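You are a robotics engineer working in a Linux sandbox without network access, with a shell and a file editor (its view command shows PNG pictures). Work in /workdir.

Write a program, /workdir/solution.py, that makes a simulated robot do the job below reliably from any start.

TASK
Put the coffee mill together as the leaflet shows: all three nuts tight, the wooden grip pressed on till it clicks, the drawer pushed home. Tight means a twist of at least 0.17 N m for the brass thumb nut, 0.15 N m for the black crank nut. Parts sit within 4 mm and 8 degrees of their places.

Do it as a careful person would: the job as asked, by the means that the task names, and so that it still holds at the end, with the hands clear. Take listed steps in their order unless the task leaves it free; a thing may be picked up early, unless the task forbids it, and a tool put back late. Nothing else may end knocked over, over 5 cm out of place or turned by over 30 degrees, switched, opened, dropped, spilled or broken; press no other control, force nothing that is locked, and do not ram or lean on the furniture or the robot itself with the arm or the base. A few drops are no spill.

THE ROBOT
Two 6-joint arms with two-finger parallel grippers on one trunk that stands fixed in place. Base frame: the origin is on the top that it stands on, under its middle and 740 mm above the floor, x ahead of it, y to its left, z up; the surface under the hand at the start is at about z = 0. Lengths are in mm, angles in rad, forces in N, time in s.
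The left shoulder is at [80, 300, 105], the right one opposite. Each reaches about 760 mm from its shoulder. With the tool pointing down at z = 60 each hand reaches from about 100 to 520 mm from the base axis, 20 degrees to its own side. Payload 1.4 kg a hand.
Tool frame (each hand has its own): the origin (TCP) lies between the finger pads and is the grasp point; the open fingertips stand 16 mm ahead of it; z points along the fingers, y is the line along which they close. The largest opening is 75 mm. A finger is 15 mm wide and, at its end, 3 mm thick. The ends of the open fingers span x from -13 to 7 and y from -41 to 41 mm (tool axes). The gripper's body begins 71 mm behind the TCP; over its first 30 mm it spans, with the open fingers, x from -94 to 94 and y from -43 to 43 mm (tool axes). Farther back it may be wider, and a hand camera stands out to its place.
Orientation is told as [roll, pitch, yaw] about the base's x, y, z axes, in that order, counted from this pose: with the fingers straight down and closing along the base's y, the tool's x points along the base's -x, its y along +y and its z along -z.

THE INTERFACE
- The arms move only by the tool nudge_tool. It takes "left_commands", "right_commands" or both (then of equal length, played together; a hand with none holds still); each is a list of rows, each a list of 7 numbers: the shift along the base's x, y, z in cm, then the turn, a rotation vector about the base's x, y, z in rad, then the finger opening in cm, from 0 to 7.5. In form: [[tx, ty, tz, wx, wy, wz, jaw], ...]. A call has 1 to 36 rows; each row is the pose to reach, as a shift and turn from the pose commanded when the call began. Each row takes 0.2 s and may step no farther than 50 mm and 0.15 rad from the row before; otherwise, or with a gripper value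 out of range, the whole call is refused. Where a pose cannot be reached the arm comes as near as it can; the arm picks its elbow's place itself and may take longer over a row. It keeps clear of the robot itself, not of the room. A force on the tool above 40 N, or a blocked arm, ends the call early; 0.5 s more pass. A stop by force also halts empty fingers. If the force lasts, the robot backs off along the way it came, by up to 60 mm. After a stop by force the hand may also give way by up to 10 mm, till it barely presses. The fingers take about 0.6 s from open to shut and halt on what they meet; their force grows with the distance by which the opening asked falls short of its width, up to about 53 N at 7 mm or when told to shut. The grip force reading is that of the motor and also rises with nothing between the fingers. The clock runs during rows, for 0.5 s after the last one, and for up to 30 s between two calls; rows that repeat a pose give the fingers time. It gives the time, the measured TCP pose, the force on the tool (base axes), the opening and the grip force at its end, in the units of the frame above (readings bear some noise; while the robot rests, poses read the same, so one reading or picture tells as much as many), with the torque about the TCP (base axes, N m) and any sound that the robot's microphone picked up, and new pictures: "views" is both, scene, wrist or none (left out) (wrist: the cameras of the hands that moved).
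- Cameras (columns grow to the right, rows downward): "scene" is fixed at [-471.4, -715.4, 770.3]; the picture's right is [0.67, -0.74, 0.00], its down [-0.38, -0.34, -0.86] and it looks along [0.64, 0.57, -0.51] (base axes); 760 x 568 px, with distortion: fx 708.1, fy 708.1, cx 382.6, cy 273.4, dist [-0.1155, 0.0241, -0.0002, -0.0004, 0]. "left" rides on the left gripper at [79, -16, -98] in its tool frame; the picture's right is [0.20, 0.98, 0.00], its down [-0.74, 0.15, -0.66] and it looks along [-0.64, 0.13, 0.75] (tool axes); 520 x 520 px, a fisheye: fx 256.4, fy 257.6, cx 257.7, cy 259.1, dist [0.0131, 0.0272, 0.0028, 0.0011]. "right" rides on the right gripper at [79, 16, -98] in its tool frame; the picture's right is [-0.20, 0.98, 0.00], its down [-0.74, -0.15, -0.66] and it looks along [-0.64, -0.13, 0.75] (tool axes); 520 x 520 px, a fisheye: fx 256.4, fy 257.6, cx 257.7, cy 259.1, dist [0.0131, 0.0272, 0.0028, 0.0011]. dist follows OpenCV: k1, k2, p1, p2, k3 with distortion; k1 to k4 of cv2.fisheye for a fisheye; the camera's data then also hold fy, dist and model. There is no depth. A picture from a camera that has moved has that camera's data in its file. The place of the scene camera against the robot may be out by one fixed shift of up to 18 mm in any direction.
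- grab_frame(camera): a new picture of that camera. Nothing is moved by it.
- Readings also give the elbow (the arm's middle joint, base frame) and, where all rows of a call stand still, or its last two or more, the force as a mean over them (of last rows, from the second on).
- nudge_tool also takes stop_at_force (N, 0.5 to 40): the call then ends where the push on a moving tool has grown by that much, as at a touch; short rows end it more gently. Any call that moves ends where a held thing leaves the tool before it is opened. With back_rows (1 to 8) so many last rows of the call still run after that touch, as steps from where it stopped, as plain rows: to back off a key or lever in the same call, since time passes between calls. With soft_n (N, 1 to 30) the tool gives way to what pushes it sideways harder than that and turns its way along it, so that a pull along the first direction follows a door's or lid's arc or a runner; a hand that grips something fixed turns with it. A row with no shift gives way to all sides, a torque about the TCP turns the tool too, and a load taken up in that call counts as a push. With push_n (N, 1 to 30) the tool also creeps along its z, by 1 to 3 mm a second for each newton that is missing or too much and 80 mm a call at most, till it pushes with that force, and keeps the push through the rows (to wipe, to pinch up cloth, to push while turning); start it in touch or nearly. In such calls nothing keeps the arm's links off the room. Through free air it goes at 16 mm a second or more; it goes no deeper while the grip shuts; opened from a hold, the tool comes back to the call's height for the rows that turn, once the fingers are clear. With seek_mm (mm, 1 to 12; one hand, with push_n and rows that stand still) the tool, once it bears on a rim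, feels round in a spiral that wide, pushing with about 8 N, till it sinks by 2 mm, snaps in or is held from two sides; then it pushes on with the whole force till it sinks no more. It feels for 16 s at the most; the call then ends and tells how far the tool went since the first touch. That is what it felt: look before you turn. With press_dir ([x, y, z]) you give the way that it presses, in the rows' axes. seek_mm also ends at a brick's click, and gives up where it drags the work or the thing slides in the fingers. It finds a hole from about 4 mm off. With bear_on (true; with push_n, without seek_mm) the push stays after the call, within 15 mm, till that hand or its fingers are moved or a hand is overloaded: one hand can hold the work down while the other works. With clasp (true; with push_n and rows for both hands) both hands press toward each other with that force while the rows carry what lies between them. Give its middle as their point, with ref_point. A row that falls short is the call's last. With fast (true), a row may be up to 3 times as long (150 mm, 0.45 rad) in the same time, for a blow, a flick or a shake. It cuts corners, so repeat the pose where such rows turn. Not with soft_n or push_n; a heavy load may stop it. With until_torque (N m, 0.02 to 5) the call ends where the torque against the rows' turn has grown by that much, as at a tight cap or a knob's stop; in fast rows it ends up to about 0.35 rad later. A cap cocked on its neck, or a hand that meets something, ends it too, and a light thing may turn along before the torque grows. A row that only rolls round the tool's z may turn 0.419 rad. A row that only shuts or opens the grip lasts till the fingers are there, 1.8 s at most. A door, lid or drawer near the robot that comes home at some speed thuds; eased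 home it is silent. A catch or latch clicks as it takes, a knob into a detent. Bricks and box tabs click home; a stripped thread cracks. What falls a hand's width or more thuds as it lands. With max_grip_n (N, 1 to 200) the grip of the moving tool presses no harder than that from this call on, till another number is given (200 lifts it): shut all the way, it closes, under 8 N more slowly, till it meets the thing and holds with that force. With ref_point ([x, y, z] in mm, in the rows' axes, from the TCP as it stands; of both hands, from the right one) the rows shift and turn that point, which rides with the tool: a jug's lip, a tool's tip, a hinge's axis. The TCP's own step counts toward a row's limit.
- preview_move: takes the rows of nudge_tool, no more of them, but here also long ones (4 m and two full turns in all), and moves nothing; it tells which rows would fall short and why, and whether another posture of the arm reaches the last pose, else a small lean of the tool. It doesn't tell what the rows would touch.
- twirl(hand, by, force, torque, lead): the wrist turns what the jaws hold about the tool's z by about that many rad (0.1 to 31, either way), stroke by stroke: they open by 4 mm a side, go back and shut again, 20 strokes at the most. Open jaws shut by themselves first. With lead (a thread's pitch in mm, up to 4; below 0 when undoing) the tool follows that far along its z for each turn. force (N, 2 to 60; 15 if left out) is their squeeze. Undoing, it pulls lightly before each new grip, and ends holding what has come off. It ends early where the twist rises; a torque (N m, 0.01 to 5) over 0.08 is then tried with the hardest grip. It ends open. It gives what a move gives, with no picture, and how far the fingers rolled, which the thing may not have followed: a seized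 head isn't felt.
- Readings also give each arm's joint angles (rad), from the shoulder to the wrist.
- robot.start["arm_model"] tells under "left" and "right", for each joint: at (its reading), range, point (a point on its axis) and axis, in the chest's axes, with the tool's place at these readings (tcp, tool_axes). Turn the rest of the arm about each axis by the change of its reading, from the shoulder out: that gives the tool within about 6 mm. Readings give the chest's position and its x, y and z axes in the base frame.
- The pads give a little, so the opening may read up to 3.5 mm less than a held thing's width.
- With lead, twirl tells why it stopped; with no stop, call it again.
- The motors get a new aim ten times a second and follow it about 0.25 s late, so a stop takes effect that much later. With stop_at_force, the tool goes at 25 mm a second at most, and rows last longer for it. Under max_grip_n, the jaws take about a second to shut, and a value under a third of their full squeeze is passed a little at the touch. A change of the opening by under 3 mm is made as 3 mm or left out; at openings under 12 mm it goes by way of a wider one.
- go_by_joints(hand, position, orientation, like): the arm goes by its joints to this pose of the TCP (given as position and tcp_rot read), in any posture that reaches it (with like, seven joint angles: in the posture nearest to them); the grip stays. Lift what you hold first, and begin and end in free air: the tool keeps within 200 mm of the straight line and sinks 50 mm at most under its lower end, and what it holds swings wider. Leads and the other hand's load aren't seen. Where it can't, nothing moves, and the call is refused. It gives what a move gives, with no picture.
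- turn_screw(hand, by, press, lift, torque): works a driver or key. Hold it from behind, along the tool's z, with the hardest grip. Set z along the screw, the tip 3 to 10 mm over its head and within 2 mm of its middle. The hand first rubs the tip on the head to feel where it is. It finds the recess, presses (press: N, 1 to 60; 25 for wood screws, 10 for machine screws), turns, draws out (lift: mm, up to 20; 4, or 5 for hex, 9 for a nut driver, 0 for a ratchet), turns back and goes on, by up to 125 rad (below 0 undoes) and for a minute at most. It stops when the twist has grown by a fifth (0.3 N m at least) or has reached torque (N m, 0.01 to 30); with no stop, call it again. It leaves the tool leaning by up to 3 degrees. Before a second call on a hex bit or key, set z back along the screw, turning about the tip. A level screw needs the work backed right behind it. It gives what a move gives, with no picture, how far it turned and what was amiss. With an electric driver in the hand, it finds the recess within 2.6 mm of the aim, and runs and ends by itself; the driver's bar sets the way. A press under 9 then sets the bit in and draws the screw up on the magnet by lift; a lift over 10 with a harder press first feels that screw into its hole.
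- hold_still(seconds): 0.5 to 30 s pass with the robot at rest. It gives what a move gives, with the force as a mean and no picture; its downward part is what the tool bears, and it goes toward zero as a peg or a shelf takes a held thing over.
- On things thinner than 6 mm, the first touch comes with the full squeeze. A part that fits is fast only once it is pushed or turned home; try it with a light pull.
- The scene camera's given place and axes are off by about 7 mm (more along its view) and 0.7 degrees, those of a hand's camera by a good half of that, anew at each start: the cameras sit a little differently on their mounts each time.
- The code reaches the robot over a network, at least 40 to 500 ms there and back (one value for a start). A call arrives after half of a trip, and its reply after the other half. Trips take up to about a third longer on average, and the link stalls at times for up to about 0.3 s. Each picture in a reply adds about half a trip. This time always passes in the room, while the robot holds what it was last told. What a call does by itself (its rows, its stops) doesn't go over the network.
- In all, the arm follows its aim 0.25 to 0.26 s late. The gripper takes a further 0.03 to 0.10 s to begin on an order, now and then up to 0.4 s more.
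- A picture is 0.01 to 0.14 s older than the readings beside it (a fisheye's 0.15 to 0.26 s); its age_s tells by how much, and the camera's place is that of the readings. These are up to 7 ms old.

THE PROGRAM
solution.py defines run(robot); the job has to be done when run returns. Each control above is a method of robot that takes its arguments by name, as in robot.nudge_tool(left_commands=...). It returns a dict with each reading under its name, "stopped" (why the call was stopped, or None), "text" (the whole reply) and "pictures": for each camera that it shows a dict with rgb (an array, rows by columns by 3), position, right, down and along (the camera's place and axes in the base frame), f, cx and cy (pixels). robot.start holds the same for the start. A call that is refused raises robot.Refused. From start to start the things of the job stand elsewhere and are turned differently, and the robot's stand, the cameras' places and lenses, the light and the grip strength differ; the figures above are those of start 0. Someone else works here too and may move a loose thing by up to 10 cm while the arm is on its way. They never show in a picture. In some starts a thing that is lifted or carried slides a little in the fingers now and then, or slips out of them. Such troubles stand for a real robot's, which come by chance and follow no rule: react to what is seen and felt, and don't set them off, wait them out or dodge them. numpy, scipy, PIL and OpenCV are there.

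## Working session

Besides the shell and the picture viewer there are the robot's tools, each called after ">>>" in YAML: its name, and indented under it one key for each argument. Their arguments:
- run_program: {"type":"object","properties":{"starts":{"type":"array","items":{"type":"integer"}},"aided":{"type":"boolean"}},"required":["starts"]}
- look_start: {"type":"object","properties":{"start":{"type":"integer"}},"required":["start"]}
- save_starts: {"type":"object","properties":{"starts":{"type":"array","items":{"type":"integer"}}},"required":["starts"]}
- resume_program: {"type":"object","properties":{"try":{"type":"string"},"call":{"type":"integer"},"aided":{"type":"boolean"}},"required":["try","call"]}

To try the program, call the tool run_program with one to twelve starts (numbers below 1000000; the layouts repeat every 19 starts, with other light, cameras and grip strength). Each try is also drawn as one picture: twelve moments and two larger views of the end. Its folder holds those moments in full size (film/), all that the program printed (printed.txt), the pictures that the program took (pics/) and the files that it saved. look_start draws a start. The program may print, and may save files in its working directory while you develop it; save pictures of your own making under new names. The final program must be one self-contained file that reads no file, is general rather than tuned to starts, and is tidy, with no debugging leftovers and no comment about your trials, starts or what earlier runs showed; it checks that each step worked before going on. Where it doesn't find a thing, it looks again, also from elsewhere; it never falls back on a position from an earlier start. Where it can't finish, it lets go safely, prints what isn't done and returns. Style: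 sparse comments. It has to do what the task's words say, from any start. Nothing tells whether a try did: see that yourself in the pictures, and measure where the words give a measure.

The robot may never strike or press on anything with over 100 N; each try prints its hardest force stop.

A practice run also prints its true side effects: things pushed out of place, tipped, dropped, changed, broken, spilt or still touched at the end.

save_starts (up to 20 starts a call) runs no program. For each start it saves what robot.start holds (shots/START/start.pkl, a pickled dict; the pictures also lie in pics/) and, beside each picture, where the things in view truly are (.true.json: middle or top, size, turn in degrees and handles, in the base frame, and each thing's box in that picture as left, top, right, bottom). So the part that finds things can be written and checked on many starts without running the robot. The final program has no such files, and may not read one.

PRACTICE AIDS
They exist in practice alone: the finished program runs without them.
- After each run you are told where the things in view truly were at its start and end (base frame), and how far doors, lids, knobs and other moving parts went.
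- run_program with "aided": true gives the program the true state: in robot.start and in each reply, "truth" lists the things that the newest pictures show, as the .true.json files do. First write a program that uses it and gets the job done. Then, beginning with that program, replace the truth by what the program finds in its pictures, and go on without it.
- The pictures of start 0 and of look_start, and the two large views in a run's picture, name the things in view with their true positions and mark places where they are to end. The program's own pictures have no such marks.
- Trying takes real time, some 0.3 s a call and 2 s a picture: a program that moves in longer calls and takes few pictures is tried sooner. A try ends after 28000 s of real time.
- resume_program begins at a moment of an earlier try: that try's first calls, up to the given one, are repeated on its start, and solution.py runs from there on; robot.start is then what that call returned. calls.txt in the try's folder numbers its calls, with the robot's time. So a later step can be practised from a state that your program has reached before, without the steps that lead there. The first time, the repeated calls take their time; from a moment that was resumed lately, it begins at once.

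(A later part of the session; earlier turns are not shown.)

```bash
cd /workdir/dev; cat world.py plan.py handle.py
```

```text
class World:
    """Where the things are."""

    def __init__(self, boards):
        self.boards = sorted(boards, key=lambda T: T[1, 3])
        self.things = {}
        self.fitted = {}
        self.cup = self.boards[1] @ pose(p=(5, -50, BOARD))

    def region(self):
        return (40, self.boards[0][1, 3] - 330), (540, self.boards[1][1, 3] + 230)

    def without(self, name):
        other = World(self.boards)
        other.things = {n: T for n, T in self.things.items() if n != name}
        return other

    def fixed(self):
        """The table and the boards come first."""
        return [block(-400, 1000, -900, 900, -60, 0), *(item for T in self.boards for item in placed(BULK['board'], T)),
                post(60, 0, 100), (pose(ry(-0.336), (-88, 0, 340)), vec(32, 32, 280), -1), *placed(BULK['pegs'], self.boards[0]),
                *placed(BULK['cup'], self.boards[1] @ pose(p=(5, -50, 0)))]

    def bulk(self, *without):
        return [item for name, T in self.things.items() if name not in without for item in placed(BULK[kind(name)], T)]

    def taken(self, name):
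        bases = [post(75, 0, 200, *shoulder(side)[:2]) for side in ('left', 'right')]
        cup = [] if name == 'spindle' else placed(BULK['cup'], self.boards[1] @ pose(p=(5, -50, 0)))
        return Obstacles(self.bulk(name) + bases + cup + [post(70, 0, 300, 0, 0)])

    def support(self, P):
        height = np.zeros(P.shape[:-1])
        for T in self.boards:
            height[(np.abs(apply(inv(T), P)[..., :2]) < [124, 104]).all(-1)] = BOARD
        return np.where((np.abs(apply(inv(self.boards[0]), P)[..., :2] - [85, 0]) < [5, 12]).all(-1), 16, height)

    def leeway(self, name, T):
        """How far a thing found near T may be off it; it may lean where the ground under it is uneven."""
        under = self.support(apply(T, SHAPES[name].corners))
        if name == 'crank' or np.ptp(under) > 0 and name not in ('body', 'leaflet', 'washer'):
            return vec(5, 5, 3, 0.15, 0.15, 0.15)
        return vec(5, 5, 0.8, 0.03, 0.03, 0.15) * (1 if SHAPES[name].radius < 70 else vec(3, 3, 1, 0.2, 0.2, 1))

    def put_mill(self, T):
        self.things['body'] = T
        for name, seat in self.fitted.items():
            self.things[name] = T @ seat

    def mark_fitted(self, name, T):
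        self.fitted[name], self.things[name] = inv(self.things['body']) @ T, T

    def turn_crank(self, angle, keep=0.0):
        """Notes a turn of the crank, and keeps only a share of its lean and shift off the spindle."""
        seat = self.fitted['crank']
        level = pose(rz(heading_of(seat)) @ ry(0.02), UP * SEATS['crank'].height)
        step = pose(rz(angle)) @ moved(level, keep * change(level, seat)) @ inv(seat)
        for name in {'crank', 'grip'} & set(self.fitted):
            self.mark_fitted(name, self.things['body'] @ step @ self.fitted[name])

    def update(self, poses):
        self.put_mill(poses['body'])
        for name, T in poses.items():
            if name in self.fitted:
                self.mark_fitted(name, T)
            else:
                self.things[name] = T

    def shows(self, name):
        return dict(ring='hopper', bush='cover', washer='cap').get(name) not in self.fitted
Grasp = namedtuple('Grasp', 'pose width cost tilt')
Plan = namedtuple('Plan', 'arm grasp pick place cost')

# Where a part is taken: the point between the pads, its width there, and the headings of the hand (degrees).
HOLDS = dict(
    ring=[((0, 0, 11), 43.4, [0])], spindle=[((0, 0, 68), 9.8, [0]), ((0, 0, 80), 9.8, [0])],
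    hopper=[((0, 0, 47), 60.4, range(0, 180, 15))], nut=[((0, 0, 14), 24.3, [0])], bush=[((0, 0, 14), 23.9, [0])],
    cover=[((0, 0, 10.5), 35.4, [0])], washer=[((0, 0, 1.4), 21.5, [0])], cap=[((0, 0, 15.3), 28, [0])],
    grip=[((0, 0, 24), 28.8, [0])], crank=[((0, 0, 8), 20, [0, 180])],
    drawer=[((0, 16, 26), 55.4, [90, 270]), ((0, -2.3, 36.5), 9.6, [0, 180])])
HOLDS_UPSIDE_DOWN = dict(
    HOLDS, nut=[((0, 0, 9.5), 24.3, [0])], bush=[((0, 0, 8.3), 23.9, [0])], cap=[((0, 0, 14.5), 28, [0])],
    ring=[((0, 0, 7), 43.4, [0])], cover=[((0, 0, 2), 60.8, [0])], hopper=[((0, 0, 10), 59.5, [0])])


@lru_cache(None)
def grasps(name, tilts=range(-50, 71, 10), depths=(4, 8, 11)):
    found, own = [], Obstacles(BULK[name])
    for tilt in tilts:
        for point, width, headings in (HOLDS_UPSIDE_DOWN if abs(tilt) > 110 else HOLDS)[name]:
            for heading in headings:
                R = hand_frame(np.radians(heading), np.radians(tilt))
                for depth in depths:
                    across = depth / 7 if abs(tilt) > 110 else np.clip(-1 + depth * tilt / 150, -1.5, 2)
                    G = pose(R, point - R @ vec(across, 0, depth))
                    if own.clearance(carry(G, hand_balls(opened(width)))) > -1:
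                        found.append(Grasp(G, width, min(abs(tilt) / 40, 1.8) ** 2 + (depth / 11) ** 2, tilt))
    return sorted(found, key=lambda g: g.cost)


def opened(width, room=7):
    return min(width + min(2 * room, width), 75)


def strain(arm, T, gaps, obstacles, least=1.0):
    """A cost for having the hand at T, or None where it cannot be."""
    q = arm.solve(T)
    if margin(q) < 0.05:
        return None
    hand = np.vstack([arm.hand_balls(T, gap) for gap in gaps])
    clear = obstacles.clearance(hand, least + 11)
    if clear < least or arm.body_clearance(q, hand, obstacles) < 8:
        return None
    return 0.5 * np.exp((least - clear) / 2.5) + np.exp((0.05 - margin(q)) / 0.08) + 0.08 * q[5] ** 2 + 0.1 * q[4] ** 2


def total(costs):
    """The sum of costs that are worked out one by one; None as soon as one is."""
    result = 0
    for cost in costs:
        if cost is None:
            return None
        result += cost
    return result


def backed(T, by):
    return T @ pose(p=(0, 0, -by))


def turned(T, angle, centre):
    return moved(T, vec(0, 0, 0, 0, 0, angle), centre)


def cheapest(options, cost):
    rated = [(c, k) for k, c in enumerate(map(cost, options)) if c is not None]
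    return (min(rated)[0], options[min(rated)[1]]) if rated else (None, None)


def spun(name, T, G, step=10):
    """T @ G for all turns about its z that leave the part as it is."""
    return [T @ pose(rz(turn)) @ G for turn in np.radians(np.arange(0, 360, LOOKS[name][2] or step))]


def pick_cost(arm, T, width, obstacles):
    if T[2, 2] > -0.55 or abs(T[2, 1]) > 0.25:
        return None
    gap, far = opened(width), np.linalg.norm(T[:2, 3] - shoulder(arm.side)[:2])
    stages = [(T, [gap, width], 1.0), (backed(T, 18), [gap], 2), (backed(T, 40), [gap], 4), (shifted(T, 45 * UP), [width], 3)]
    cost = total(strain(arm, U, gaps, obstacles, least) for U, gaps, least in stages)
    return cost and cost + 20 * T[2, 1] ** 2 + (max(far - 380, 0) / 130) ** 2


def best_pick(arm, name, start, grasp, obstacles):
    if start is None:
        return 0, None
    return cheapest(spun(name, start, grasp.pose), lambda T: pick_cost(arm, T, grasp.width, obstacles))


def place_cost(arm, T, width, obstacles, way):
    """`way` leads from the part's seat out into free air."""
    gap = opened(width, 4)
    stages = [(T, [width, gap], 0.6), (shifted(T, way), [width], 3), (shifted(T, way / 2), [width], 1.5),
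              (shifted(T, 30 * UP), [gap], 1.5)]
    return total(strain(arm, U, gaps, obstacles, least) for U, gaps, least in stages)


def span(arm, T, centre, width, obstacles, limit=-3.4):
    """How far toward the limit the hand can turn from T about the upright through a point."""
    angles = np.linspace(0, limit, int(abs(limit) / 0.2) + 2)
    for angle, further in zip(angles, angles[1:]):
        if strain(arm, turned(T, further, centre), [width, opened(width)], obstacles, 2) is None:
            return abs(angle)
    return abs(limit)


def plan_carry(arms, name, start, choices, ends, cost, obstacles):
    """The cheapest way to take a part from its start (None: from anywhere) to one of ends(grasp), or None."""
    best = None
    for grasp in choices:
        for arm in arms:
            if best and grasp.cost > best.cost - 0.6:
                return best
            pick, at = best_pick(arm, name, start, grasp, obstacles)
            if pick is None or best and grasp.cost + pick > best.cost - 0.3:
                continue
            place, to = cheapest(ends(grasp), lambda T: cost(arm, T, grasp))
            if place is not None and (best is None or grasp.cost + pick + place < best.cost):
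                best = Plan(arm, grasp, at, to, grasp.cost + pick + place)
    return best


def plan_strokes(arms, name, seat, obstacles):
    """The hold on a nut from which the hand can turn it farthest clockwise: a plan whose cost is that angle."""
    best = Plan(None, None, None, None, 0)
    for grasp in grasps(name, range(10, 50, 5), (8,)):
        for arm in arms:
            poses = spun(name, seat, grasp.pose)
            free = [total(strain(arm, shifted(T, UP * up), [grasp.width, opened(grasp.width)], obstacles, 2) for up in (0, 7))
                    is not None for T in poses]
            for k, T in enumerate(poses):
                steps = next((n for n in range(19) if not free[k - n]), 19) - 1
                if np.radians(10 * steps) > best.cost * 1.1 and place_cost(arm, T, opened(grasp.width), obstacles, 35 * UP):
                    best = Plan(arm, grasp, None, T, np.radians(10 * steps))
    return best


def set_on(name, T, grasp, spot):
    """The hand's pose T, shifted so that the held part stands on the spot."""
    part = T @ inv(grasp)
    return shifted(T, spot - [*apply(part, SHAPES[name].middle)[:2], apply(part, SHAPES[name].corners)[:, 2].min()])


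def look_poses(arm, point, obstacles, far=165.0, tilts=(0, 15, 30, 45), angles=(8, 24)):
    """Joint readings from which the hand's camera sees a point clear of the fingers, easiest first."""
    found = []
    outward = np.arctan2(*(point - shoulder(arm.side))[1::-1])
    for reach in (far, far + 40, far + 90):
        for tilt in tilts:
            for swing in (0, -30, 30, -60, 60, -95, 95):
                for angle in angles:
                    R = hand_frame(outward + np.radians(swing), np.radians(tilt))
                    T = pose(R, point - R @ (arm.mount[:3, 3] + reach * ry(-np.radians(angle))[:, 2]))
                    cost, eye = strain(arm, T, [75], obstacles, 14), apply(T, arm.mount[:3, 3])
                    if cost is not None:
                        hidden = obstacles.distances(np.linspace(point + unit(eye - point) * 25, eye, 16)).min() < 6
                        found.append((cost + (reach - far) / 60 + (tilt + angle - tilts[1] - angles[0]) ** 2 / 2500 + 3 * hidden, arm.solve(T), eye))
    return sorted(found, key=lambda f: f[0])
SIDE_TILT = dict(cap=96)
TOUCH = np.zeros(3)


class Handler(Lookout):
    """Takes things up, stands them up and passes them from one hand to the other by way of the table."""

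    def go(self, arm, T, **free):
        arm.travel(arm.solve(T), self.airspace(arm), look=True)
        return self.observe(arm, search=bool(arm.held), **free)

    def go_to_mill(self, arm, T, **free):
        score = self.go(arm, T, boards=False, **free).score['body']
        #D note('at mill', score)
        if score is not None and score < 0.15:
            raise Trouble('the mill is no longer where it was seen')

    def pick(self, name, plan):
        arm, world, width, sort = self.use(plan.arm), self.world, plan.grasp.width, kind(name)
        was = world.things[name]
        leeway = {name: world.leeway(sort, was) * 0.5}
        arm.jaw = min(width + 36, 75)
        if (self.go(arm, backed(plan.pick, 40), **leeway).score[name] or 0) < 0.27:
            raise Trouble(f'the {LABELS[sort]} is no longer where it was seen')
        T = shifted(plan.pick, middle(name, world.things[name]) - middle(name, was))
        if LOOKS[sort][2]:
            T = world.things[name] @ inv(was) @ plan.pick
        arm.jaw = opened(width)
        arm.line(backed(T, 18))
        if arm.slide(T, 4, stop_at_force=14) and apart(arm.tool, T)[0] > 5:
            raise Trouble(f'the fingers met something on their way to the {LABELS[sort]}')
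        arm.settle(T, 2.0, 2)
        arm.set_jaw(0, 40, look=True)
        #D note('gripped', name, arm.gap, width, change(T, arm.tool))
        if not width - 4.5 < arm.gap < width + 2.5:
            raise Trouble(f'the {LABELS[sort]} was missed')
        self.observe(arm, **leeway)
        part = min(spun(sort, world.things.pop(name), np.eye(4), 2), key=lambda U: apart(U @ plan.grasp.pose, arm.tool)[1])
        grasp = inv(part) @ arm.tool
        arm.hold(name, grasp @ pose(p=(0, apply(inv(grasp), plan.grasp.pose[:3, 3])[1], 0)))
        #D note('in hand', change(inv(plan.grasp.pose), inv(arm.grasp)), apply(inv(arm.tool) @ part, plan.grasp.pose[:3, 3])[1])
        arm.line(shifted(arm.tool, UP * 45), 8)
        return arm

    def put_down(self, arm, T, spot):
        name = arm.held
        self.go(arm, shifted(T, 45 * UP))
        T = set_on(kind(name), T, arm.grasp, spot)
        arm.line(shifted(T, 8 * UP), 8)
        arm.slide(shifted(T, -0.7 * UP), 2, push=TOUCH, stop_at_force=13)
        #D note('put down', name, change(T, arm.tool), np.degrees(tilt_of(arm.part)))
        if arm.tool[2, 3] > T[2, 3] + 9:
            raise Trouble(f'something lies where the {LABELS[kind(name)]} was to be put down')
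        self.world.things[name] = tidy(name, arm.part)
        arm.release(5)
        arm.line(shifted(arm.tool, 45 * UP), 8)

    def spots(self, name, near):
        """Level, open places on the boards and between them, the best first."""
        world, radius = self.world, min(SHAPES[kind(name)].radius, 40)
        grid = columns((150, world.boards[0][1, 3] - 90), (430, world.boards[1][1, 3] + 90), 15).reshape(-1, 3)
        grid[:, 2] = world.support(grid)
        around = grid[:, None] + (radius + 14) * np.array([rz(a)[:, 0] for a in np.arange(8) * np.pi / 4])
        grid = grid[np.ptp(world.support(around), axis=1) == 0]
        room = Obstacles(self.scene(name)).distances(grid + 12 * UP, slice(3, None)).min(0) - radius
        tall = Obstacles(world.bulk(name)).distances(grid + 70 * UP).min(0)
        cost = np.linalg.norm(grid - near, axis=1) / 200 + (55 / np.maximum(room, 1)) ** 2 + (90 / np.maximum(tall, 1)) ** 2
        found = []
        for k in np.argsort(cost):
            if room[k] > 18 and all(np.linalg.norm(grid[k] - spot) > 55 for spot in found):
                found.append(grid[k])
        return found[:14]

    def has_room(self, name, T):
        """Whether a part can lie at T, on level ground and clear of other things."""
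        balls = carry(T, load_balls(kind(name)))
        return np.ptp(self.world.support(balls[:, :3])) == 0 and Obstacles(self.scene(name)[3:]).clearance(balls) > 14

    def plan_shift(self, name, start, rest, spot, ending):
        """A carry that leaves the part on the spot, resting at a tilt (degrees), handy for the ending's hand if it can."""
        sort, obstacles = kind(name), Obstacles(self.scene(name))

        def off(T, grasp):
            return abs(np.degrees(tilt_of(T @ inv(grasp.pose))) - rest)

        def ends(grasp):
            level = grasp.tilt - np.sign(grasp.tilt) * rest
            tilts = {np.sign(level) * max(abs(level) - lean, 0) for lean in ((0, 7, 14) if abs(level) > 30 else (0,))}
            return [set_on(sort, pose(hand_frame(yaw, np.radians(tilt))), grasp.pose, spot)
                    for tilt in tilts if -52 < tilt < 56 for yaw in np.arange(18) * np.pi / 9]

        def cost(arm, T, grasp):
            place, part = place_cost(arm, T, grasp.width, obstacles, 45 * UP), T @ inv(grasp.pose)
            if place and LOOKS[sort][2]:
                place = self.has_room(name, part) and place + (best_pick(ending.arm, sort, part, ending.grasp, obstacles)[0] or 6)
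            return place + (off(T, grasp) / 12) ** 2 if place else None

        choices = grasps(sort, range(-40, 51, 10), (8,)) if LOOKS[sort][2] else grasps(sort, range(-175, 180, 5), (8, 11))
        return plan_carry(self.arms, sort, start, choices, ends, cost, obstacles)

    def shift(self, name, ending):
        """Carries a part one stage nearer to standing where the ending's hand can take it."""
        sort, start, obstacles = kind(name), self.world.things[name], Obstacles(self.scene(name))
        tilt, spots = np.degrees(tilt_of(start)), self.spots(name, middle(name, start))
        side = SIDE_TILT.get(sort, 90)

        def handy(spot):
            stands = [flat(*spot[:2], yaw, spot[2]) for yaw in np.radians(np.arange(0, LOOKS[sort][2] or 1, 45))]
            return any(best_pick(ending.arm, sort, T, ending.grasp, obstacles)[0] for T in stands)

        good = [spot for spot in spots if handy(spot)]
        tries = [(side, spots[:5])] if tilt > 125 else [(0, good[:4]), (0, spots[:3] if tilt > 30 else [])]
        tries.append((tilt, [spot for spot in self.spots(name, vec(280, start[1, 3] / 2, 0))
                             if np.linalg.norm(spot - middle(name, start)) > 35][:5]))
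        for rest, places in tries:
            for spot in places:
                plan = self.plan_shift(name, start, rest, spot, ending)
                if plan:
                    #D note('shift', name, tilt, '->', rest, plan.arm.side, spot, plan.grasp.tilt, plan.cost, np.degrees(np.arccos(-plan.pick[2, 2])), np.degrees(np.arccos(-plan.place[2, 2])), np.degrees(tilt_of(plan.place @ inv(plan.grasp.pose))))
                    return self.put_down(self.pick(name, plan), plan.place, spot)
        raise Trouble(f'the {LABELS[sort]} lies where it cannot be taken')

    def fetch(self, name, planner):
        """Takes a part up as planner(start) plans, once it lies so that there is such a plan."""
        for _ in range(7):
            plan = planner(self.locate(name))
            if plan:
                #D note('plan', name, plan.arm.side, plan.cost, np.degrees(np.arccos(-plan.pick[2, 2])), np.degrees(np.arccos(-plan.place[2, 2])), plan.grasp.pose[:3, 3])
                self.pick(name, plan)
                return plan
            ending = planner(None)
            if ending is None:
                raise Trouble(f'no hand can bring the {LABELS[kind(name)]} to its place')
            self.shift(name, ending)
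        raise Trouble(f'the {LABELS[kind(name)]} could not be stood up')

    def lay_aside(self, arm):
        """Puts down whatever the hand holds."""
        name, tilt = arm.held, np.degrees(tilt_of(pose(arm.grasp[:3, :3] @ DOWN)))
        sort, obstacles = kind(name), Obstacles(self.scene())
        self.use(arm)
        for spot in self.spots(name, arm.tool[:3, 3] * [1, 1, 0]):
            upright = [set_on(sort, pose(rz(yaw)) @ arm.grasp, arm.grasp, spot) for yaw in np.arange(18) * np.pi / 9]
            plain = [set_on(sort, pose(hand_frame(yaw, lean)), arm.grasp, spot) for yaw in np.arange(18) * np.pi / 9 for lean in (0.2, 0.6)]
            for ends in (upright, plain)[:1 + (tilt > 35)]:
                ends = [T for T in ends if self.has_room(name, T @ inv(arm.grasp))]
                _, T = cheapest(ends, lambda T: place_cost(arm, T, arm.gap, obstacles, 45 * UP))
                if T is not None:
                    return self.put_down(arm, T, spot)
        raise Trouble(f'there is no place to put the {LABELS[sort]} down')
```

```bash
cd /workdir/dev; cat survey.py dev.py
```

```text
# Heading from the shoulder, distance, height, tilt, lean and roll of the right hand; the left one mirrors them.
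SURVEY = [(0, 290, 200, 14, 0, 0), (-12, 170, 195, 12, 0, 0), (15, 210, 195, 10, -6, -75), (22, 330, 195, 18, -8, -60),
          (38, 400, 190, 24, 0, 0), (48, 330, 205, 38, 12, 20), (58, 240, 200, 12, 0, 0), (45, 260, 195, 10, 8, 70),
          (12, 300, 195, 14, 10, 65)]
UNKNOWN = [block(-300, 900, -900, 900, -50, 0), block(100, 420, -200, 520, 0, 125), block(480, 900, -300, 420, 0, 270)]
HAND_PLAY = vec(2, 2, 1.5, 0.007, 0.007, 0.007)
MILL_PLAY = vec(3, 3, 0.02)
HELD_PLAY = vec(1.5, 0.4, 1.0, 0.015, 0.08, 0.02)
PIVOTS = dict(spindle=(0, 0, 0), crank=(0, 0, 6))
CRANK_PLAY = vec(0.5, 0.5, 0.3, 0.025, 0.025, 0.04)
Sight = namedtuple('Sight', 'view score')
LOOSE = 'hopper drawer cover dish spindle ring crank washer nut1 nut2 cap bush grip'.split()


def survey_pose(side, heading, distance, height, tilt, lean, roll):
    s = 1 if side == 'right' else -1
    heading, tilt, lean, roll = np.radians([s * heading, tilt, s * lean, s * roll])
    return pose(rz(heading) @ ry(-tilt) @ rx(lean) @ DOWN @ rz(-roll),
                shoulder(side) * [1, 1, 0] + rz(heading) @ vec(distance, 0, height))


def parked(side):
    return vec(0.75 if side == 'left' else -0.75, -0.25, 1.55, 1.2, 0, 0)


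def middle(name, T):
    return apply(T, SHAPES[kind(name)].middle)


def tilt_of(T):
    return np.arccos(np.clip(T[2, 2], -1, 1))


def tidy(name, T):
    """A round thing's pose with its y axis level."""
    if LOOKS[kind(name)][2]:
        return T
    return pose(rz(np.arctan2(T[1, 2], T[0, 2])) @ ry(tilt_of(T)), T[:3, 3])


def slipped(arm, view):
    """The grasp that fits the picture best, among those that a slide in the fingers may have led to."""
    shape, down, found = SHAPES[kind(arm.held)], -arm.tool[2, :3], []
    for slide in (0, 4, -4, 8, 13):
        for turn in np.array([0, -1, 1, -2, 2]) * min(5 / shape.radius, 0.22):
            part = moved(inv(arm.grasp), np.r_[slide * down, 0, turn, 0], vec(0, 0, 6))
            f = fit([(view, shape)], lambda x: [inv(arm.mount) @ moved(part, x, vec(0, 0, 6))], HELD_PLAY, reaches=(5, 3, 2))
            found.append((f.score[0] - 0.1 * bool(slide or turn), part if found else None, f.x))
    _, part, x = max(found, key=lambda f: f[0])
    #D note('slipped', sorted([round(f[0], 2) for f in found])[-3:], found[0][0], part is not None and change(inv(arm.grasp), moved(part, x, vec(0, 0, 6))))
    return arm.grasp if part is None else inv(moved(part, x, vec(0, 0, 6)))


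def crank_turn(view, world):
    """How well the view shows the crank on the mill, and how far it is turned from where it is thought to be."""
    crank, shape = world.things['crank'], SHAPES['crank']

    def tried(angle):
        T = moved(crank, vec(0, 0, 0, 0, 0, angle))
        f = fit([(view, shape)], lambda x: [inv(view.C) @ moved(T, x)], [0.7, 0.7, 0.7, 0.04, 0.04, 0.06], reaches=(6, 3, 2))
        return (f.score[0] - 0.2) * f.seen[0] ** 0.5, angle + f.x[5]

    found = [tried(angle) for angle in np.arange(0, 2 * np.pi, 0.1)]
    #D note('crank turn', max(found), sorted(f for f in found if abs(wrap(f[1] - max(found)[1])) > .2)[-1])
    return max(found)


class Lookout:
    """Both arms, and what their cameras find."""

    def __init__(self, robot):
        self.robot, self.readings = robot, dict(robot.start)
        self.arms = [Arm(robot, side, self.readings) for side in ('right', 'left')]
        self.world, self.sweeps = None, 0

    def other(self, arm):
        return self.arms[arm is self.arms[0]]

    def scene(self, *without):
        return self.world.fixed() + self.world.bulk(*without) if self.world else UNKNOWN

    def obstacles(self, arm, *without):
        other = self.other(arm)
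        return Obstacles(self.scene(arm.held, *without) + other.bulk(other.q, other.gap))

    def airspace(self, arm):
        """The obstacles for travel, which keeps above low things wherever they may have been put."""
        return Obstacles(self.obstacles(arm).items + [block(-400, 1000, -900, 900, -60, 28)])

    def park(self, arm):
        if np.abs(arm.q - parked(arm.side)).max() > 0.1:
            arm.travel(parked(arm.side), self.airspace(arm))

    def use(self, arm):
        self.park(self.other(arm))
        return arm

    def nearest(self, point):
        return min(self.arms, key=lambda arm: np.linalg.norm(point - shoulder(arm.side)))

    def sweep(self, arm):
        self.use(arm)
        views, aside = [], (0, 9, -8)[self.sweeps // 2 % 3]
        self.sweeps += 1
        for k, (heading, *place) in enumerate(SURVEY):
            arm.jaw = (75, 50, 30)[k % 3]
            q = arm.solve(survey_pose(arm.side, heading + aside, *place))
            if margin(q) > 0 and arm.route(q, self.obstacles(arm)):
                arm.travel(q, self.obstacles(arm), look=True)
                views.append(arm.snap())
        return views

    def survey(self):
        views, first = [], {arm: [] for arm in self.arms}
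        if not self.sweeps:
            first = {arm: [arm.view()] for arm in self.arms}
            for arm in self.arms:
                arm.play([vec(-10, 0, 12, 0, 0, 0), vec(-20, 0, 40, 0, -0.12, 0), vec(-30, 0, 70, 0, -0.24, 0)])
        for arm in self.arms:
            seen = first[arm] + self.sweep(arm)
            fit_mount(arm, seen[:7])
            views += map(arm.prepare, seen)
        marks = [(SHAPES['board'], T) for T in rough_calibration(views, self.arms)]
        world = World(calibrate(views, self.arms, marks, (8, 5, 3, 2))[0])
        mills = search('body', views, world, *world.region())
        if not mills:
            raise Trouble('the mill was not found')
        marks = [(SHAPES['board'], T) for T in world.boards] + [(SHAPES['body'], mills[0].pose)]
        *boards, mill = calibrate(views, self.arms, marks, (10, 8, 5, 3, 2, 2))[0]
        world = World(boards)
        world.put_mill(face_studs(flat(*mill[:2, 3], heading_of(mill)), best_views(views, middle('body', mill), 14)))
        for view in views:
            view.screens = [(SHAPES['body'], inv(view.C) @ world.things['body'])]
        world.things['leaflet'] = find_leaflet(views, world).pose
        for name in LOOSE:
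            found = search(kind(name), views, world, *world.region(), hints=[world.cup] * (name == 'spindle'))
            #D note(name, found and (found[0].edge, middle(name, found[0].pose), np.degrees(tilt_of(found[0].pose))))
            if found and found[0].edge > 0.33:
                world.things[name] = tidy(name, found[0].pose)
        self.world = world
        self.face_drawer(views)

    def face_drawer(self, views):
        """Settles on which of its two possible sides the mill has the drawer's opening."""
        ways = [self.world.things['body'] @ pose(rz(turn)) for turn in (0, np.pi)]
        for attempt in range(5):
            votes = [(shows_opening(T, view), k) for k, T in enumerate(ways) for view in views]
            votes = [k if seen else 1 - k for seen, k in votes if seen is not None]
            if votes:
                return self.world.put_mill(ways[int(np.mean(votes) > 0.5)])
            T = min(ways, key=lambda T: -T[0, 1])
            point = apply(T, (0, -75, 22))
            arm = self.nearest(point) if attempt % 2 == 0 else self.other(self.nearest(point))
            views = [self.look_at(arm, point, views[-1:], lambda eye: 12 * max(0.55 - facing(T, eye), 0)).view]
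        raise Trouble("the drawer's opening was not found")

    def look_at(self, arm, point, before=(), rate=lambda eye: 0, far=165, **free):
        """Observes a point from a place unlike those of the views before."""
        def cost(option):
            alike = [unit(option[2] - point) @ unit(view.C[:3, 3] - point) for view in before]
            return option[0] + rate(option[2]) + 12 * max([a - 0.8 for a in alike] + [0])

        obstacles = self.airspace(self.use(arm))
        for _, q, _ in sorted(look_poses(arm, point, obstacles, far), key=cost)[:6]:
            arm.jaw = arm.jaw if arm.held else 75
            if arm.route(q, obstacles):
                arm.travel(q, obstacles, look=True)
                return self.observe(arm, **free)
        raise Trouble(f'the {arm.side} hand cannot look there')

    def observe(self, arm, boards=True, slip=0.5, search=False, **free):
        """Takes a picture and fits to it the hand's place, the mill's, the held part's, and those of the free things.

        Each free thing comes with how far it may have moved."""
        world, before = self.world, arm.drift
        arm.drift = np.eye(4)
        view, tool, other = arm.picture(), arm.tool, self.other(arm)
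        view.screens = [(FINGER, inv(view.C) @ other.tool @ np.diag([1, s, 1, 1]) @ pose(p=(0, other.gap / 2, 0))) for s in (1, -1)]
        if search:
            arm.grasp = slipped(arm, view)
        if 'crank' in world.fitted:
            world.turn_crank(0, 0.5)
            free = {'crank': CRANK_PLAY, **free}
        free = {name: np.diag(play) if play.ndim == 1 else play for name, play in free.items()}
        mill, part, hand = world.things['body'], inv(arm.grasp), tool[:3, 3]
        seats = {name: seat for name, seat in dict(world.fitted, body=np.eye(4)).items() if world.shows(name)}
        loose = {name: world.things[name] for name in free if name not in seats}
        marks = [*zip(('board1', 'board2'), world.boards), ('cup', shifted(world.cup, -BOARD * UP))] * boards
        names = [*seats, *loose, *(name for name, _ in marks), *[arm.held] * bool(arm.held)]
        slots = {name: slice(16 + 6 * k, 22 + 6 * k) for k, name in enumerate(free)}

        def own(name, T, x):
            pivot = PIVOTS.get(name, SHAPES[kind(name)].middle)
            return moved(T, free[name] @ x[slots[name]], apply(T, pivot)) if name in free else T

        def state(x):
            base = moved(mill, (*x[6:8], 0, 0, 0, x[8]))
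            things = {name: own(name, T, x) for name, T in [*((name, base @ seat) for name, seat in seats.items()), *loose.items()]}
            if 'grip' in seats:
                things['grip'] = own('grip', things['crank'] @ inv(seats['crank']) @ seats['grip'], x)
            return moved(np.eye(4), x, hand), things, moved(part, x[9:15], vec(0, 0, 6))

        def poses(x):
            drift, things, in_hand = state(x)
            inward, held = inv(drift @ view.C), inv(arm.mount) @ in_hand
            held[:3, 3] *= 1 + x[15]
            return [inward @ T for T in [*things.values(), *(T for _, T in marks)]] + [held] * bool(arm.held)

        size = 0.25 / SHAPES[kind(arm.held)].radius if arm.held else 1
        prior = np.r_[HAND_PLAY, MILL_PLAY * (0.01 if other.held else 1), HELD_PLAY * slip, size, np.ones(6 * len(free))]
        start = np.r_[change(tool, before @ tool) * 0.7, np.zeros(len(prior) - 6)]
        found = fit([(view, SHAPES[kind(name)]) for name in names], poses, prior, start, (9, 6, 4, 2, 2))
        arm.drift, things, in_hand = state(found.x)
        arm.grasp, view.C = inv(in_hand), arm.drift @ view.C
        world.update(things)
        view.screens = [(SHAPES['body'], inv(view.C) @ world.things['body']), (SHAPES['cup'], inv(view.C) @ shifted(world.cup, -BOARD * UP))]
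        score = {name: value if seen > 15 else None for name, value, seen in zip(names, found.score, found.seen)}
        #D note('obs', found.x[:6], 'mill', found.x[6:9], *([arm.held, found.x[9:15], found.x[15] * 100] if arm.held else []), *[(n, free[n] @ found.x[k]) for n, k in slots.items()], ' '.join('%s:%d' % (n[:3], v * 100) for n, v in score.items() if v is not None))
        #D last = arm.held or (list(free) or [0])[-1]
        #D last and show(view, {**{n: world.things[n] for n in [*seats, *loose] if n != last}, last: arm.part if arm.held else world.things[last]}, 'obs')
        return Sight(view, score)

    def watch(self, arm, poses, point):
        """Has the other hand look at a point from the side, clear of the arm at these poses. Returns whether it can."""
        helper, own = self.other(arm), unit(point - apply(poses[-1], arm.mount[:3, 3]))
        space = self.airspace(helper)
        obstacles = Obstacles(space.items + [item for T in poses for item in arm.bulk(arm.solve(T), arm.gap + 10)])

        def cost(option):
            ray = unit(point - option[2])
            return option[0] + 8 * (own @ ray) ** 2 + 6 * ray[2] ** 2

        helper.jaw = 75
        for _, q, _ in sorted(look_poses(helper, point, obstacles, 175, (20, 35, 50, 65), (10, 25, 39)), key=cost)[:5]:
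            if helper.route(q, space):
                helper.travel(q, space, look=True)
                #D note('watch', helper.side, apply(helper.tool, helper.mount[:3, 3]) - point, own)
                return True
        return False

    def cross_check(self, arm):
        """Has the other hand's camera measure the held part along the line of sight of the camera that rides with it."""
        name, part, across = arm.held, arm.part, arm.tool[:3, 1]
        ray = unit(part[:3, 3] - apply(arm.tool, arm.mount[:3, 3]))
        axes = np.c_[ray, across, np.cross(ray, across)]
        self.world.things[name] = part
        play = np.kron(np.eye(2), axes) * [2.5, 0.3, 0.4, 0.006, 0.03, 0.006]
        score = self.observe(self.other(arm), False, **{name: play}).score[name]
        part = self.world.things.pop(name)
        if (score or 0) > 0.22:
            arm.grasp = inv(part) @ arm.tool

    def locate_mill(self):
        """Makes sure that the mill is where it was, and finds it again if it is not."""
        world, views, was = self.world, [], self.world.things['body']
        centre = middle('body', was)
        near = self.nearest(centre)
        for arm in (near, self.other(near), near):
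            sight = self.look_at(arm, centre + 30 * UP, views, far=260)
            if (sight.score['body'] or 0) > 0.3:
                return
            sight.view.screens = []
            views.append(sight.view)
        found = search('body', views, World(world.boards), centre - 160, centre + 160)
        if not found or found[0].edge < 0.3:
            raise Trouble('the mill was not found')
        T = found[0].pose
        world.put_mill(flat(*T[:2, 3], heading_of(was) + wrap(heading_of(T) - heading_of(was), np.pi / 2)))

    def locate(self, name):
        """Looks for a loose thing where it was, then round about, then all over the table."""
        world, views = self.world, []
        T = world.things.get(name)
        if T is not None:
            centre = middle(name, T)
            for reach in (45, 130, 130):
                views.append(self.look_at(self.nearest(centre), centre, views).view)
                found = search(kind(name), views, world.without(name), centre - reach, centre + reach, [T], 5)
                #D note('locate', name, [(round(f.edge, 2), round(f.merit, 1), int(np.degrees(tilt_of(f.pose)))) for f in found[:4]])
                #D found and show(views[-1], {name: found[0].pose}, 'locate')
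                if found and found[0].edge > 0.37:
                    world.things[name] = tidy(name, found[0].pose)
                    return world.things[name]
        world.things.pop(name, None)
        for arm in self.arms:
            views += map(arm.prepare, self.sweep(arm))
        found = search(kind(name), views, world, *world.region())
        if not found or found[0].edge < 0.33:
            raise Trouble(f'the {LABELS[kind(name)]} was not found')
        world.things[name] = tidy(name, found[0].pose)
        return world.things[name]
import pickle, base64, time, traceback, zlib
np.set_printoptions(precision=2, suppress=True, linewidth=200)
_calls = [0]; _shown = [0]; _log = open('log.txt', 'w'); _truth = {}
def _fmt(a):
    if isinstance(a, list): return '[' + ' '.join(map(_fmt, a)) + ']'
    if isinstance(a, (float, np.floating)): return '%.2f' % a
    if isinstance(a, tuple): return '(' + ' '.join(map(_fmt, a)) + ')'
    if isinstance(a, np.ndarray) and a.shape == (6,) and a.dtype == float and np.abs(a[3:]).max() < 3.2: return '%s%s' % (a[:3], np.degrees(a[3:]).round(1))
    return str(a)
def note(*a):
    print('[%d]' % _calls[0], *map(_fmt, a), file=_log, flush=True)
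_USUAL = {'stopped', 'pictures', 'truth', 'text', 'clock', 'chest position', 'chest axes'} | {a + '_' + b for a in ('left', 'right') for b in ('position', 'tcp_rot', 'contact_force', 'torque', 'finger_gap', 'gripper_force', 'joint angles', 'elbow')}
class Spy:
    def __init__(s, robot): s.robot, s.start, s.Refused = robot, robot.start, robot.Refused; s.f = open('trace.txt', 'w')
    def __getattr__(s, name):
        def call(**kw):
            _calls[0] += 1
            r = getattr(s.robot, name)(**kw)
            side = kw.get('hand') or ('left' if 'left_commands' in kw else 'right')
            rows = kw.get(side + '_commands')
            print(_calls[0], name, side, rows and (len(rows), np.round(rows[-1], 2).tolist()), {k: v for k, v in kw.items() if 'commands' not in k},
                  *(r.get(side + '_' + k) for k in ('position', 'contact_force', 'torque', 'finger_gap')), r.get('stopped'),
                  {k: v for k, v in r.items() if k not in _USUAL and 'mean' not in k and 'joints allow' not in k}, file=s.f, flush=True)
            s.last = r
            return r
        return call
def show(view, things, tag, centre=None, half=None, size=480):
    Ts = [(SHAPES[kind(n)], inv(view.C) @ T) for n, T in things.items()]
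    name = list(things)[-1]
    if centre is None: centre, half = middle(name, things[name]), SHAPES[kind(name)].radius + 22
    c = view.pixels(centre); k = -size / 2 / (half * view.lens.f[0] / np.linalg.norm(centre - view.C[:3, 3]))
    A = np.array([[k, 0, size / 2 - k * c[0]], [0, k, size / 2 - k * c[1]]])
    im = cv2.warpAffine(view.rgb[..., ::-1].astype(np.uint8), A, (size, size), flags=cv2.INTER_CUBIC)
    for s, T in Ts:
        l = view.outline(s, T, Ts)
        for (u, v), kd in zip(l.uv @ A[:, :2].T + A[:, 2], l.kind):
            if 0 <= u < size - 1 and 0 <= v < size - 1: im[int(v):int(v) + 2, int(u):int(u) + 2] = (255, 0, 255) if kd == 2 else (255, 255, 0)
    cv2.imwrite('o%04d_%s_%s.png' % (_calls[0], tag, name), im)
    pickle.dump((view.arm.side, view.q, view.gap, view.C, view.arm.mount, things, view.arm.held), open('o%04d_%s.pkl' % (_calls[0], tag), 'wb'))
def _strip(d, *no): return {k: v for k, v in d.items() if k not in no}
def checkpoint(job, tag):
    state = (_calls[0], _strip(vars(job), 'robot', 'readings', 'arms', 'world'), [_strip(vars(a), 'robot', 'readings') for a in job.arms], job.world and vars(job.world), _strip(job.readings, 'pictures'))
    open('state_%04d_%s.pkl' % (_calls[0], tag), 'wb').write(pickle.dumps(state)); note('---- checkpoint', tag); pickle.dump(_moves, open('moves.pkl', 'wb'))
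_job = []; _troubles = []; _moves = []
def resumed(job):
    _job.append(job)
    job.robot = Spy(job.robot)
    for a in job.arms: a.robot = job.robot
    if STATE:
        _calls[0], own, arms, world, _ = pickle.loads(zlib.decompress(base64.b64decode(STATE)))
        vars(job).update(own); job.world = World(world['boards']); vars(job.world).update(world)
        for a, d in zip(job.arms, arms): vars(a).update(_strip(d, 'palm', 'reply'))
    return job
_run = run
def run(robot):
    try: _run(robot); print(_calls[0], 'calls;', _troubles); checkpoint(_job[0], 'end')
    except Exception:
        note(traceback.format_exc()); checkpoint(_job[0], 'crash'); print(''.join(traceback.format_exc().splitlines(True)[-6:]))
def truth(job, word):
    return [(t['centre'], t['foot_top_z'], t['yaw'], t['tilt'], {k: v for k, v in t.items() if k not in ('name', 'centre', 'foot_top_z', 'yaw', 'tilt', 'size', 'box')}) for t in job.robot.last.get('truth', []) if word in t['name']]

TRUE = dict(ring='ring burr', spindle='burr spindle', hopper='copper hopper', nut='thumb', bush='bush', cover='cover', crank='mill crank', washer='washer', cap='black crank', grip='grip', drawer='drawer')
```

```bash
cd /workdir/dev; sed -n 1,260p job.py
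```

```text
PITCH = 1.0
SEATED = vec(0.7, 0.7, 4, 0.05, 0.05, 0.05)
ASIDE = [np.zeros(3)] * 2 + [rz(2.4 * k)[:, 0] * (1 + 0.13 * k) for k in range(8)]
DRAWER_ASIDE = [(0, -0.4), (0, -1.8), (1.6, -1), (-1.6, -1), (0, 1), (3, -2), (-3, -2)]


class Job(Handler):
    watched = False

    def park(self, arm):
        self.watched = False
        super().park(arm)

    def seat(self, name):
        T = pose(p=UP * SEATS[kind(name)].height)
        if name == 'grip':
            return self.world.things['crank'] @ shifted(T, (CRANK_ARM, 0, 0))
        if name == 'drawer':
            T = shifted(T, (0, -57.2, 0))
        if name == 'hopper':
            T = T @ pose(rz(np.pi / 4))
        if kind(name) == 'nut':
            T = shifted(T, STUDS[int(name[3]) - 1])
        return self.world.things['body'] @ T

    def axes(self, name):
        """Two directions across a part's way onto its seat, and the one in which its height is counted."""
        return self.world.things['body'][:3, :3] @ rx(np.pi / 2) if name == 'drawer' else np.eye(3)

    def play(self, name):
        return {name: np.kron(np.eye(2), self.axes(name)) * SEATED}

    def height(self, arm):
        return (arm.part[:3, 3] - self.seat(arm.held)[:3, 3]) @ self.axes(arm.held)[:, 2]

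    def bring(self, name, turns=(0,), extra=lambda arm, T, grasp, obstacles: 0):
        """Fetches a part to just above its seat. Returns the arm, and the hand's pose for each height above it."""
        sort, (_, gates, short) = kind(name), SEATS[kind(name)]
        lowest, out = short if name in ('washer', 'grip', 'drawer') else 0, self.axes(name)[:, 2]

        def planner(start):
            obstacles = Obstacles(self.scene(name))
            goals = [shifted(self.seat(name) @ pose(rz(turn)), out * lowest) for turn in turns]

            def cost(arm, T, grasp):
                place = place_cost(arm, T, grasp.width, obstacles, out * (gates[0] + 14 - lowest))
                return place and total([place, extra(arm, T, grasp, obstacles)])

            return plan_carry(self.arms, sort, start, grasps(sort), lambda g: [T for goal in goals for T in spun(sort, goal, g.pose)],
                              cost, obstacles)

        plan = self.fetch(name, planner)
        arm, spin = plan.arm, pose(rz(heading_of(inv(self.seat(name)) @ plan.place @ inv(plan.grasp.pose))))

        def aim(height):
            return shifted(self.seat(name) @ spin @ arm.grasp, out * height)

        self.go_to_mill(arm, shifted(aim(gates[0] + 14), 25 * UP * (name == 'drawer')))
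        self.watched = self.watch(arm, [arm.tool, aim(gates[0] / 2), aim(lowest)], self.seat(name)[:3, 3] + min(gates[0], 25) * UP)
        return arm, aim

    def measure(self, arm, slip=0.3):
        """Where the held part is, counted from its seat."""
        self.observe(arm, False, slip)
        if self.watched:
            self.cross_check(arm)
        off = (arm.part[:3, 3] - self.seat(arm.held)[:3, 3]) @ self.axes(arm.held)
        #D note('   at', off, np.degrees(tilt_of(arm.part)), arm.get('contact_force'), [t[:4] for t in truth(self, TRUE[kind(arm.held)]) if t[0][2] > 60 or arm.held == 'drawer'])
        return off

    def line_up(self, arm, aim, height, aside):
        """Comes down to a height above the seat, correcting sideways by what the pictures show."""
        for above in (5, 3.5, 2.2, 1, 0):
            arm.line(shifted(aim(height + above), aside), 4, look=True)
            if np.hypot(*(self.measure(arm) - aside)[:2]) < 0.7:
                break

    def lower(self, arm, height):
        arm.slide(shifted(arm.tool, (height - self.height(arm)) * UP), 2, look=True, push=TOUCH, stop_at_force=13)
        return self.measure(arm, 0.8)

    def insert(self, arm, aim, gates, end):
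        """Lowers the held part through its gates, trying again a little to the side where it is held up."""
        for gate in gates:
            for aside in ASIDE:
                self.line_up(arm, aim, gate + 1.5, aside)
                off = self.lower(arm, max(gate - 3.5, end - 0.7))
                if gate == gates[-1] and end + 1.5 < off[2] < gate - 1.3:
                    off = self.lower(arm, end - 1)
                if off[2] < (min(end + 2.2, gate - 1.3) if gate == gates[-1] else gate - 1.5) and np.hypot(*off[:2]) < 3:
                    break
                #D note('   HELD UP')
                arm.line(shifted(arm.tool, (gate + 9 - off[2]) * UP), 4, look=True)
                self.observe(arm, False, search=True)
            else:
                raise Trouble(f'the {LABELS[kind(arm.held)]} does not go down')

    def mark(self, name, T, height=0.0):
        """Notes that a part sits at a height above its seat, turned like T."""
        seat = self.seat(name)
        self.world.mark_fitted(name, shifted(seat @ pose(rz(heading_of(inv(seat) @ T))), self.axes(name)[:, 2] * height))

    def let_go(self, arm, height=0.0):
        name, T = arm.held, arm.part
        arm.release(4)
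        self.leave(arm, name, T, height)

    def leave(self, arm, name, T, height=0.0):
        """Lifts the open hand off a part, and checks that the part sits at that height."""
        self.mark(name, T, height)
        arm.line(shifted(arm.tool, UP * 30), 7, look=True)
        if not self.sits(name, height, self.observe(arm, False, **self.play(name))):
            raise Trouble(f'the {LABELS[kind(name)]} does not sit in its place')

    def sits(self, name, height, sight):
        """Whether the sight, or else one from another side, shows a part at its place. If not, it counts as loose."""
        world, views, near = self.world, [], self.nearest(self.seat(name)[:3, 3])
        for arm in (near, self.other(near), None):
            T = world.things[name]
            off = change(self.seat(name), T)[:3] @ self.axes(name) - height * UP
            #D note('check', name, sight.score[name], off, np.degrees(tilt_of(T)), [t[:4] for t in truth(self, TRUE[kind(name)]) if t[0][2] > 60 or name == 'drawer'])
            self.mark(name, T, height)
            if (sight.score[name] or 0) > 0.28 and np.hypot(*off[:2]) < 3 and abs(off[2]) < 3.3 and tilt_of(T) < 0.12:
                return True
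            views.append(sight.view)
            sight = arm and self.look_at(arm, middle(name, T), views, **self.play(name))
        del world.fitted[name]
        return False

    def put_on(self, name):
        arm, aim = self.bring(name)
        self.insert(arm, aim, SEATS[name].gates, SEATS[name].short + 3 * (name == 'washer'))
        self.let_go(arm)

    def start_nut(self, name):
        """Sets a nut on its thread and gives it a first turn."""
        _, gates, short = SEATS[kind(name)]

        def stroke(arm, T, grasp, obstacles):
            angle = span(arm, shifted(T, short * UP), self.seat(name)[:3, 3], grasp.width, obstacles, -2.4)
            return 5 / angle if angle > 0.95 else None

        arm, aim = self.bring(name, extra=stroke)
        self.insert(arm, aim, gates, short)
        self.use(arm)
        centre = self.seat(name)[:3, 3]
        angle = span(arm, aim(short), centre, arm.gap, self.obstacles(arm), -2.4)
        arm.swing(centre, -angle, 0.5, push=-2 * UP, until_torque=0.2)
        #D note('   first stroke', angle, arm.reply['stopped'], arm.part[:3, 3] - centre, arm.get('contact_force'))
        self.let_go(arm, short)

    def tighten(self, name, torque, plan):
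        """Screws a nut down stroke by stroke, till two firm strokes in a row have met the torque."""
        arm, width, stroke, world = plan.arm, plan.grasp.width, plan.cost, self.world
        hold = inv(self.seat(name)) @ plan.place
        arm.jaw = opened(width)
        self.go_to_mill(arm, shifted(plan.place, 35 * UP), **{name: SEATED})
        height = np.clip(world.things[name][2, 3] - self.seat(name)[2, 3], 0, 7)
        arm.line(shifted(self.seat(name) @ hold, (height + 10) * UP), look=True)
        self.observe(arm, False, **{name: SEATED * 0.5})
        centre, start, firm, met = self.seat(name)[:3, 3], self.seat(name) @ hold, False, 0
        #D note('tighten', name, arm.side, stroke, plan.grasp.tilt, height)
        arm.line(shifted(start, height * UP), 4)
        for _ in range(int(56 / stroke) + 8):
            arm.settle(shifted(start, height * UP), 2.0, 1)
            arm.set_jaw(0, 60 if firm else 15)
            if abs(arm.gap - width) > 4:
                raise Trouble(f'the fingers missed the {LABELS[kind(name)]}')
            if firm:
                stop = arm.swing(centre, -min(stroke, 1.1), step=0.028, until_torque=torque)
            else:
                stop = arm.swing(centre, -stroke, stroke / 2 / np.pi * PITCH + 0.6, until_torque=0.14)
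            angle = wrap(heading_of(start @ inv(arm.tool)) - stroke / 2) + stroke / 2
            #D note('   turn', _, firm, stop and stop[:60], angle, (arm.tool @ inv(plan.grasp.pose))[:3, 3] - centre, arm.get('contact_force'), arm.get('torque')[2], arm.gap)
            arm.set_jaw(opened(width))
            met = met + 1 if firm and stop and 'torque' in stop else 0
            if met == 2:
                return self.leave(arm, name, self.seat(name))
            #D if stop: arm.snap(); note('   true', [t[:4] for t in truth(self, TRUE[kind(name)]) + truth(self, 'mill crank') if t[0][2] > 60])
            firm, height = bool(stop), max(height - angle / 2 / np.pi * PITCH, 0)
            arm.trace([turned(shifted(start, height * UP), -a, centre) for a in np.linspace(angle, 0, int(abs(angle) / 0.11) + 2)[1:]])
        raise Trouble(f'the {LABELS[kind(name)]} does not come tight')

    def screw_on_nut(self, name):
        if name not in self.world.fitted:
            self.start_nut(name)
        plan = plan_strokes(self.arms, 'nut', self.seat(name), Obstacles(self.scene(name)))
        if plan.cost < 0.5:
            raise Trouble('no hand can turn the thumb nut')
        self.use(plan.arm)
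        self.tighten(name, 0.3, plan)

    def far_side(self):
        """The heading from the spindle toward the shoulder that is farther from it."""
        centre = self.seat('crank')[:3, 3]
        x, y, _ = shoulder(self.other(self.nearest(centre)).side) - centre
        return np.arctan2(y, x + 130)

    def put_on_crank(self):
        """Rests the crank on the spindle's square, and turns it till it drops on."""
        _, gates, short = SEATS['crank']
        centre, quarter = self.seat('crank')[:3, 3], 1.75

        def swing(arm, T, grasp, obstacles):
            if span(arm, shifted(T, 3 * UP), centre, grasp.width, obstacles, -quarter) == quarter:
                return 3 * wrap(heading_of(T @ inv(grasp.pose)) - quarter - self.far_side()) ** 2

        arm, aim = self.bring('crank', np.arange(24) * np.pi / 12, swing)
        self.insert(arm, aim, gates, short)
        self.use(arm).swing(self.seat('crank')[:3, 3], -quarter, step=0.05, push_n=4, press_dir=[0, 0, -1])
        #D note('   swung', self.height(arm))
        arm.play([vec(0, 0, 1.5, 0, 0, 0)])
        if self.lower(arm, -1)[2] > 3:
            raise Trouble("the crank does not drop onto the spindle's square")
        self.let_go(arm)

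    def find_crank(self):
        """Looks which way the crank points."""
        world, centre, views = self.world, self.seat('crank')[:3, 3], []
        near = self.nearest(centre)
        for arm in (near, self.other(near), near):
            views.append(self.look_at(arm, centre + 10 * UP, views, far=200).view)
            world.turn_crank(0)
            merit, angle = crank_turn(views[-1], world)
            if merit > 1.2:
                return world.turn_crank(angle)
        raise Trouble('the crank was not seen on the spindle')

    def fork(self, arm, crank, obstacles):
        """The best pose for open fingers on both sides of the crank's end."""
        def cost(option):
            T, price = option
            return total([price, *(strain(arm, backed(T, by), [30], obstacles, 1.5) for by in (0, 45))])

        frames = [(hand_frame(np.pi + yaw, tilt), 3 * yaw ** 2 + 3 * (tilt - 1.2) ** 2)
                  for yaw in (0, -0.3, 0.3, -0.55, 0.55) for tilt in (0.7, 0.95, 1.2, 1.45)]
        _, best = cheapest([(backed(crank @ pose(R, (CRANK_ARM, 0, 11)), 2), price) for R, price in frames], cost)
        return best and best[0]

    def plan_cap(self):
        plans = []
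        for arm in self.arms:
            T = self.fork(arm, self.world.things['crank'], Obstacles(self.scene()))
            if T is not None:
                obstacles = Obstacles(self.scene('cap') + arm.bulk(arm.solve(T), 30))
                plans.append((plan_strokes([self.other(arm)], 'cap', self.seat('cap'), obstacles), arm, T))
        return max((p for p in plans if p[0].cost > 1.3), key=lambda p: p[0].cost, default=None)

    def screw_on_cap(self):
        world = self.world
        if 'cap' not in world.fitted:
            self.start_nut('cap')
        self.find_crank()
        found = self.plan_cap()
        if found is None:
            self.turn_crank(self.far_side())
            found = self.plan_cap()
        if found is None:
            raise Trouble('no hand can hold the crank while the other turns its nut')
        plan, helper, T = found
```

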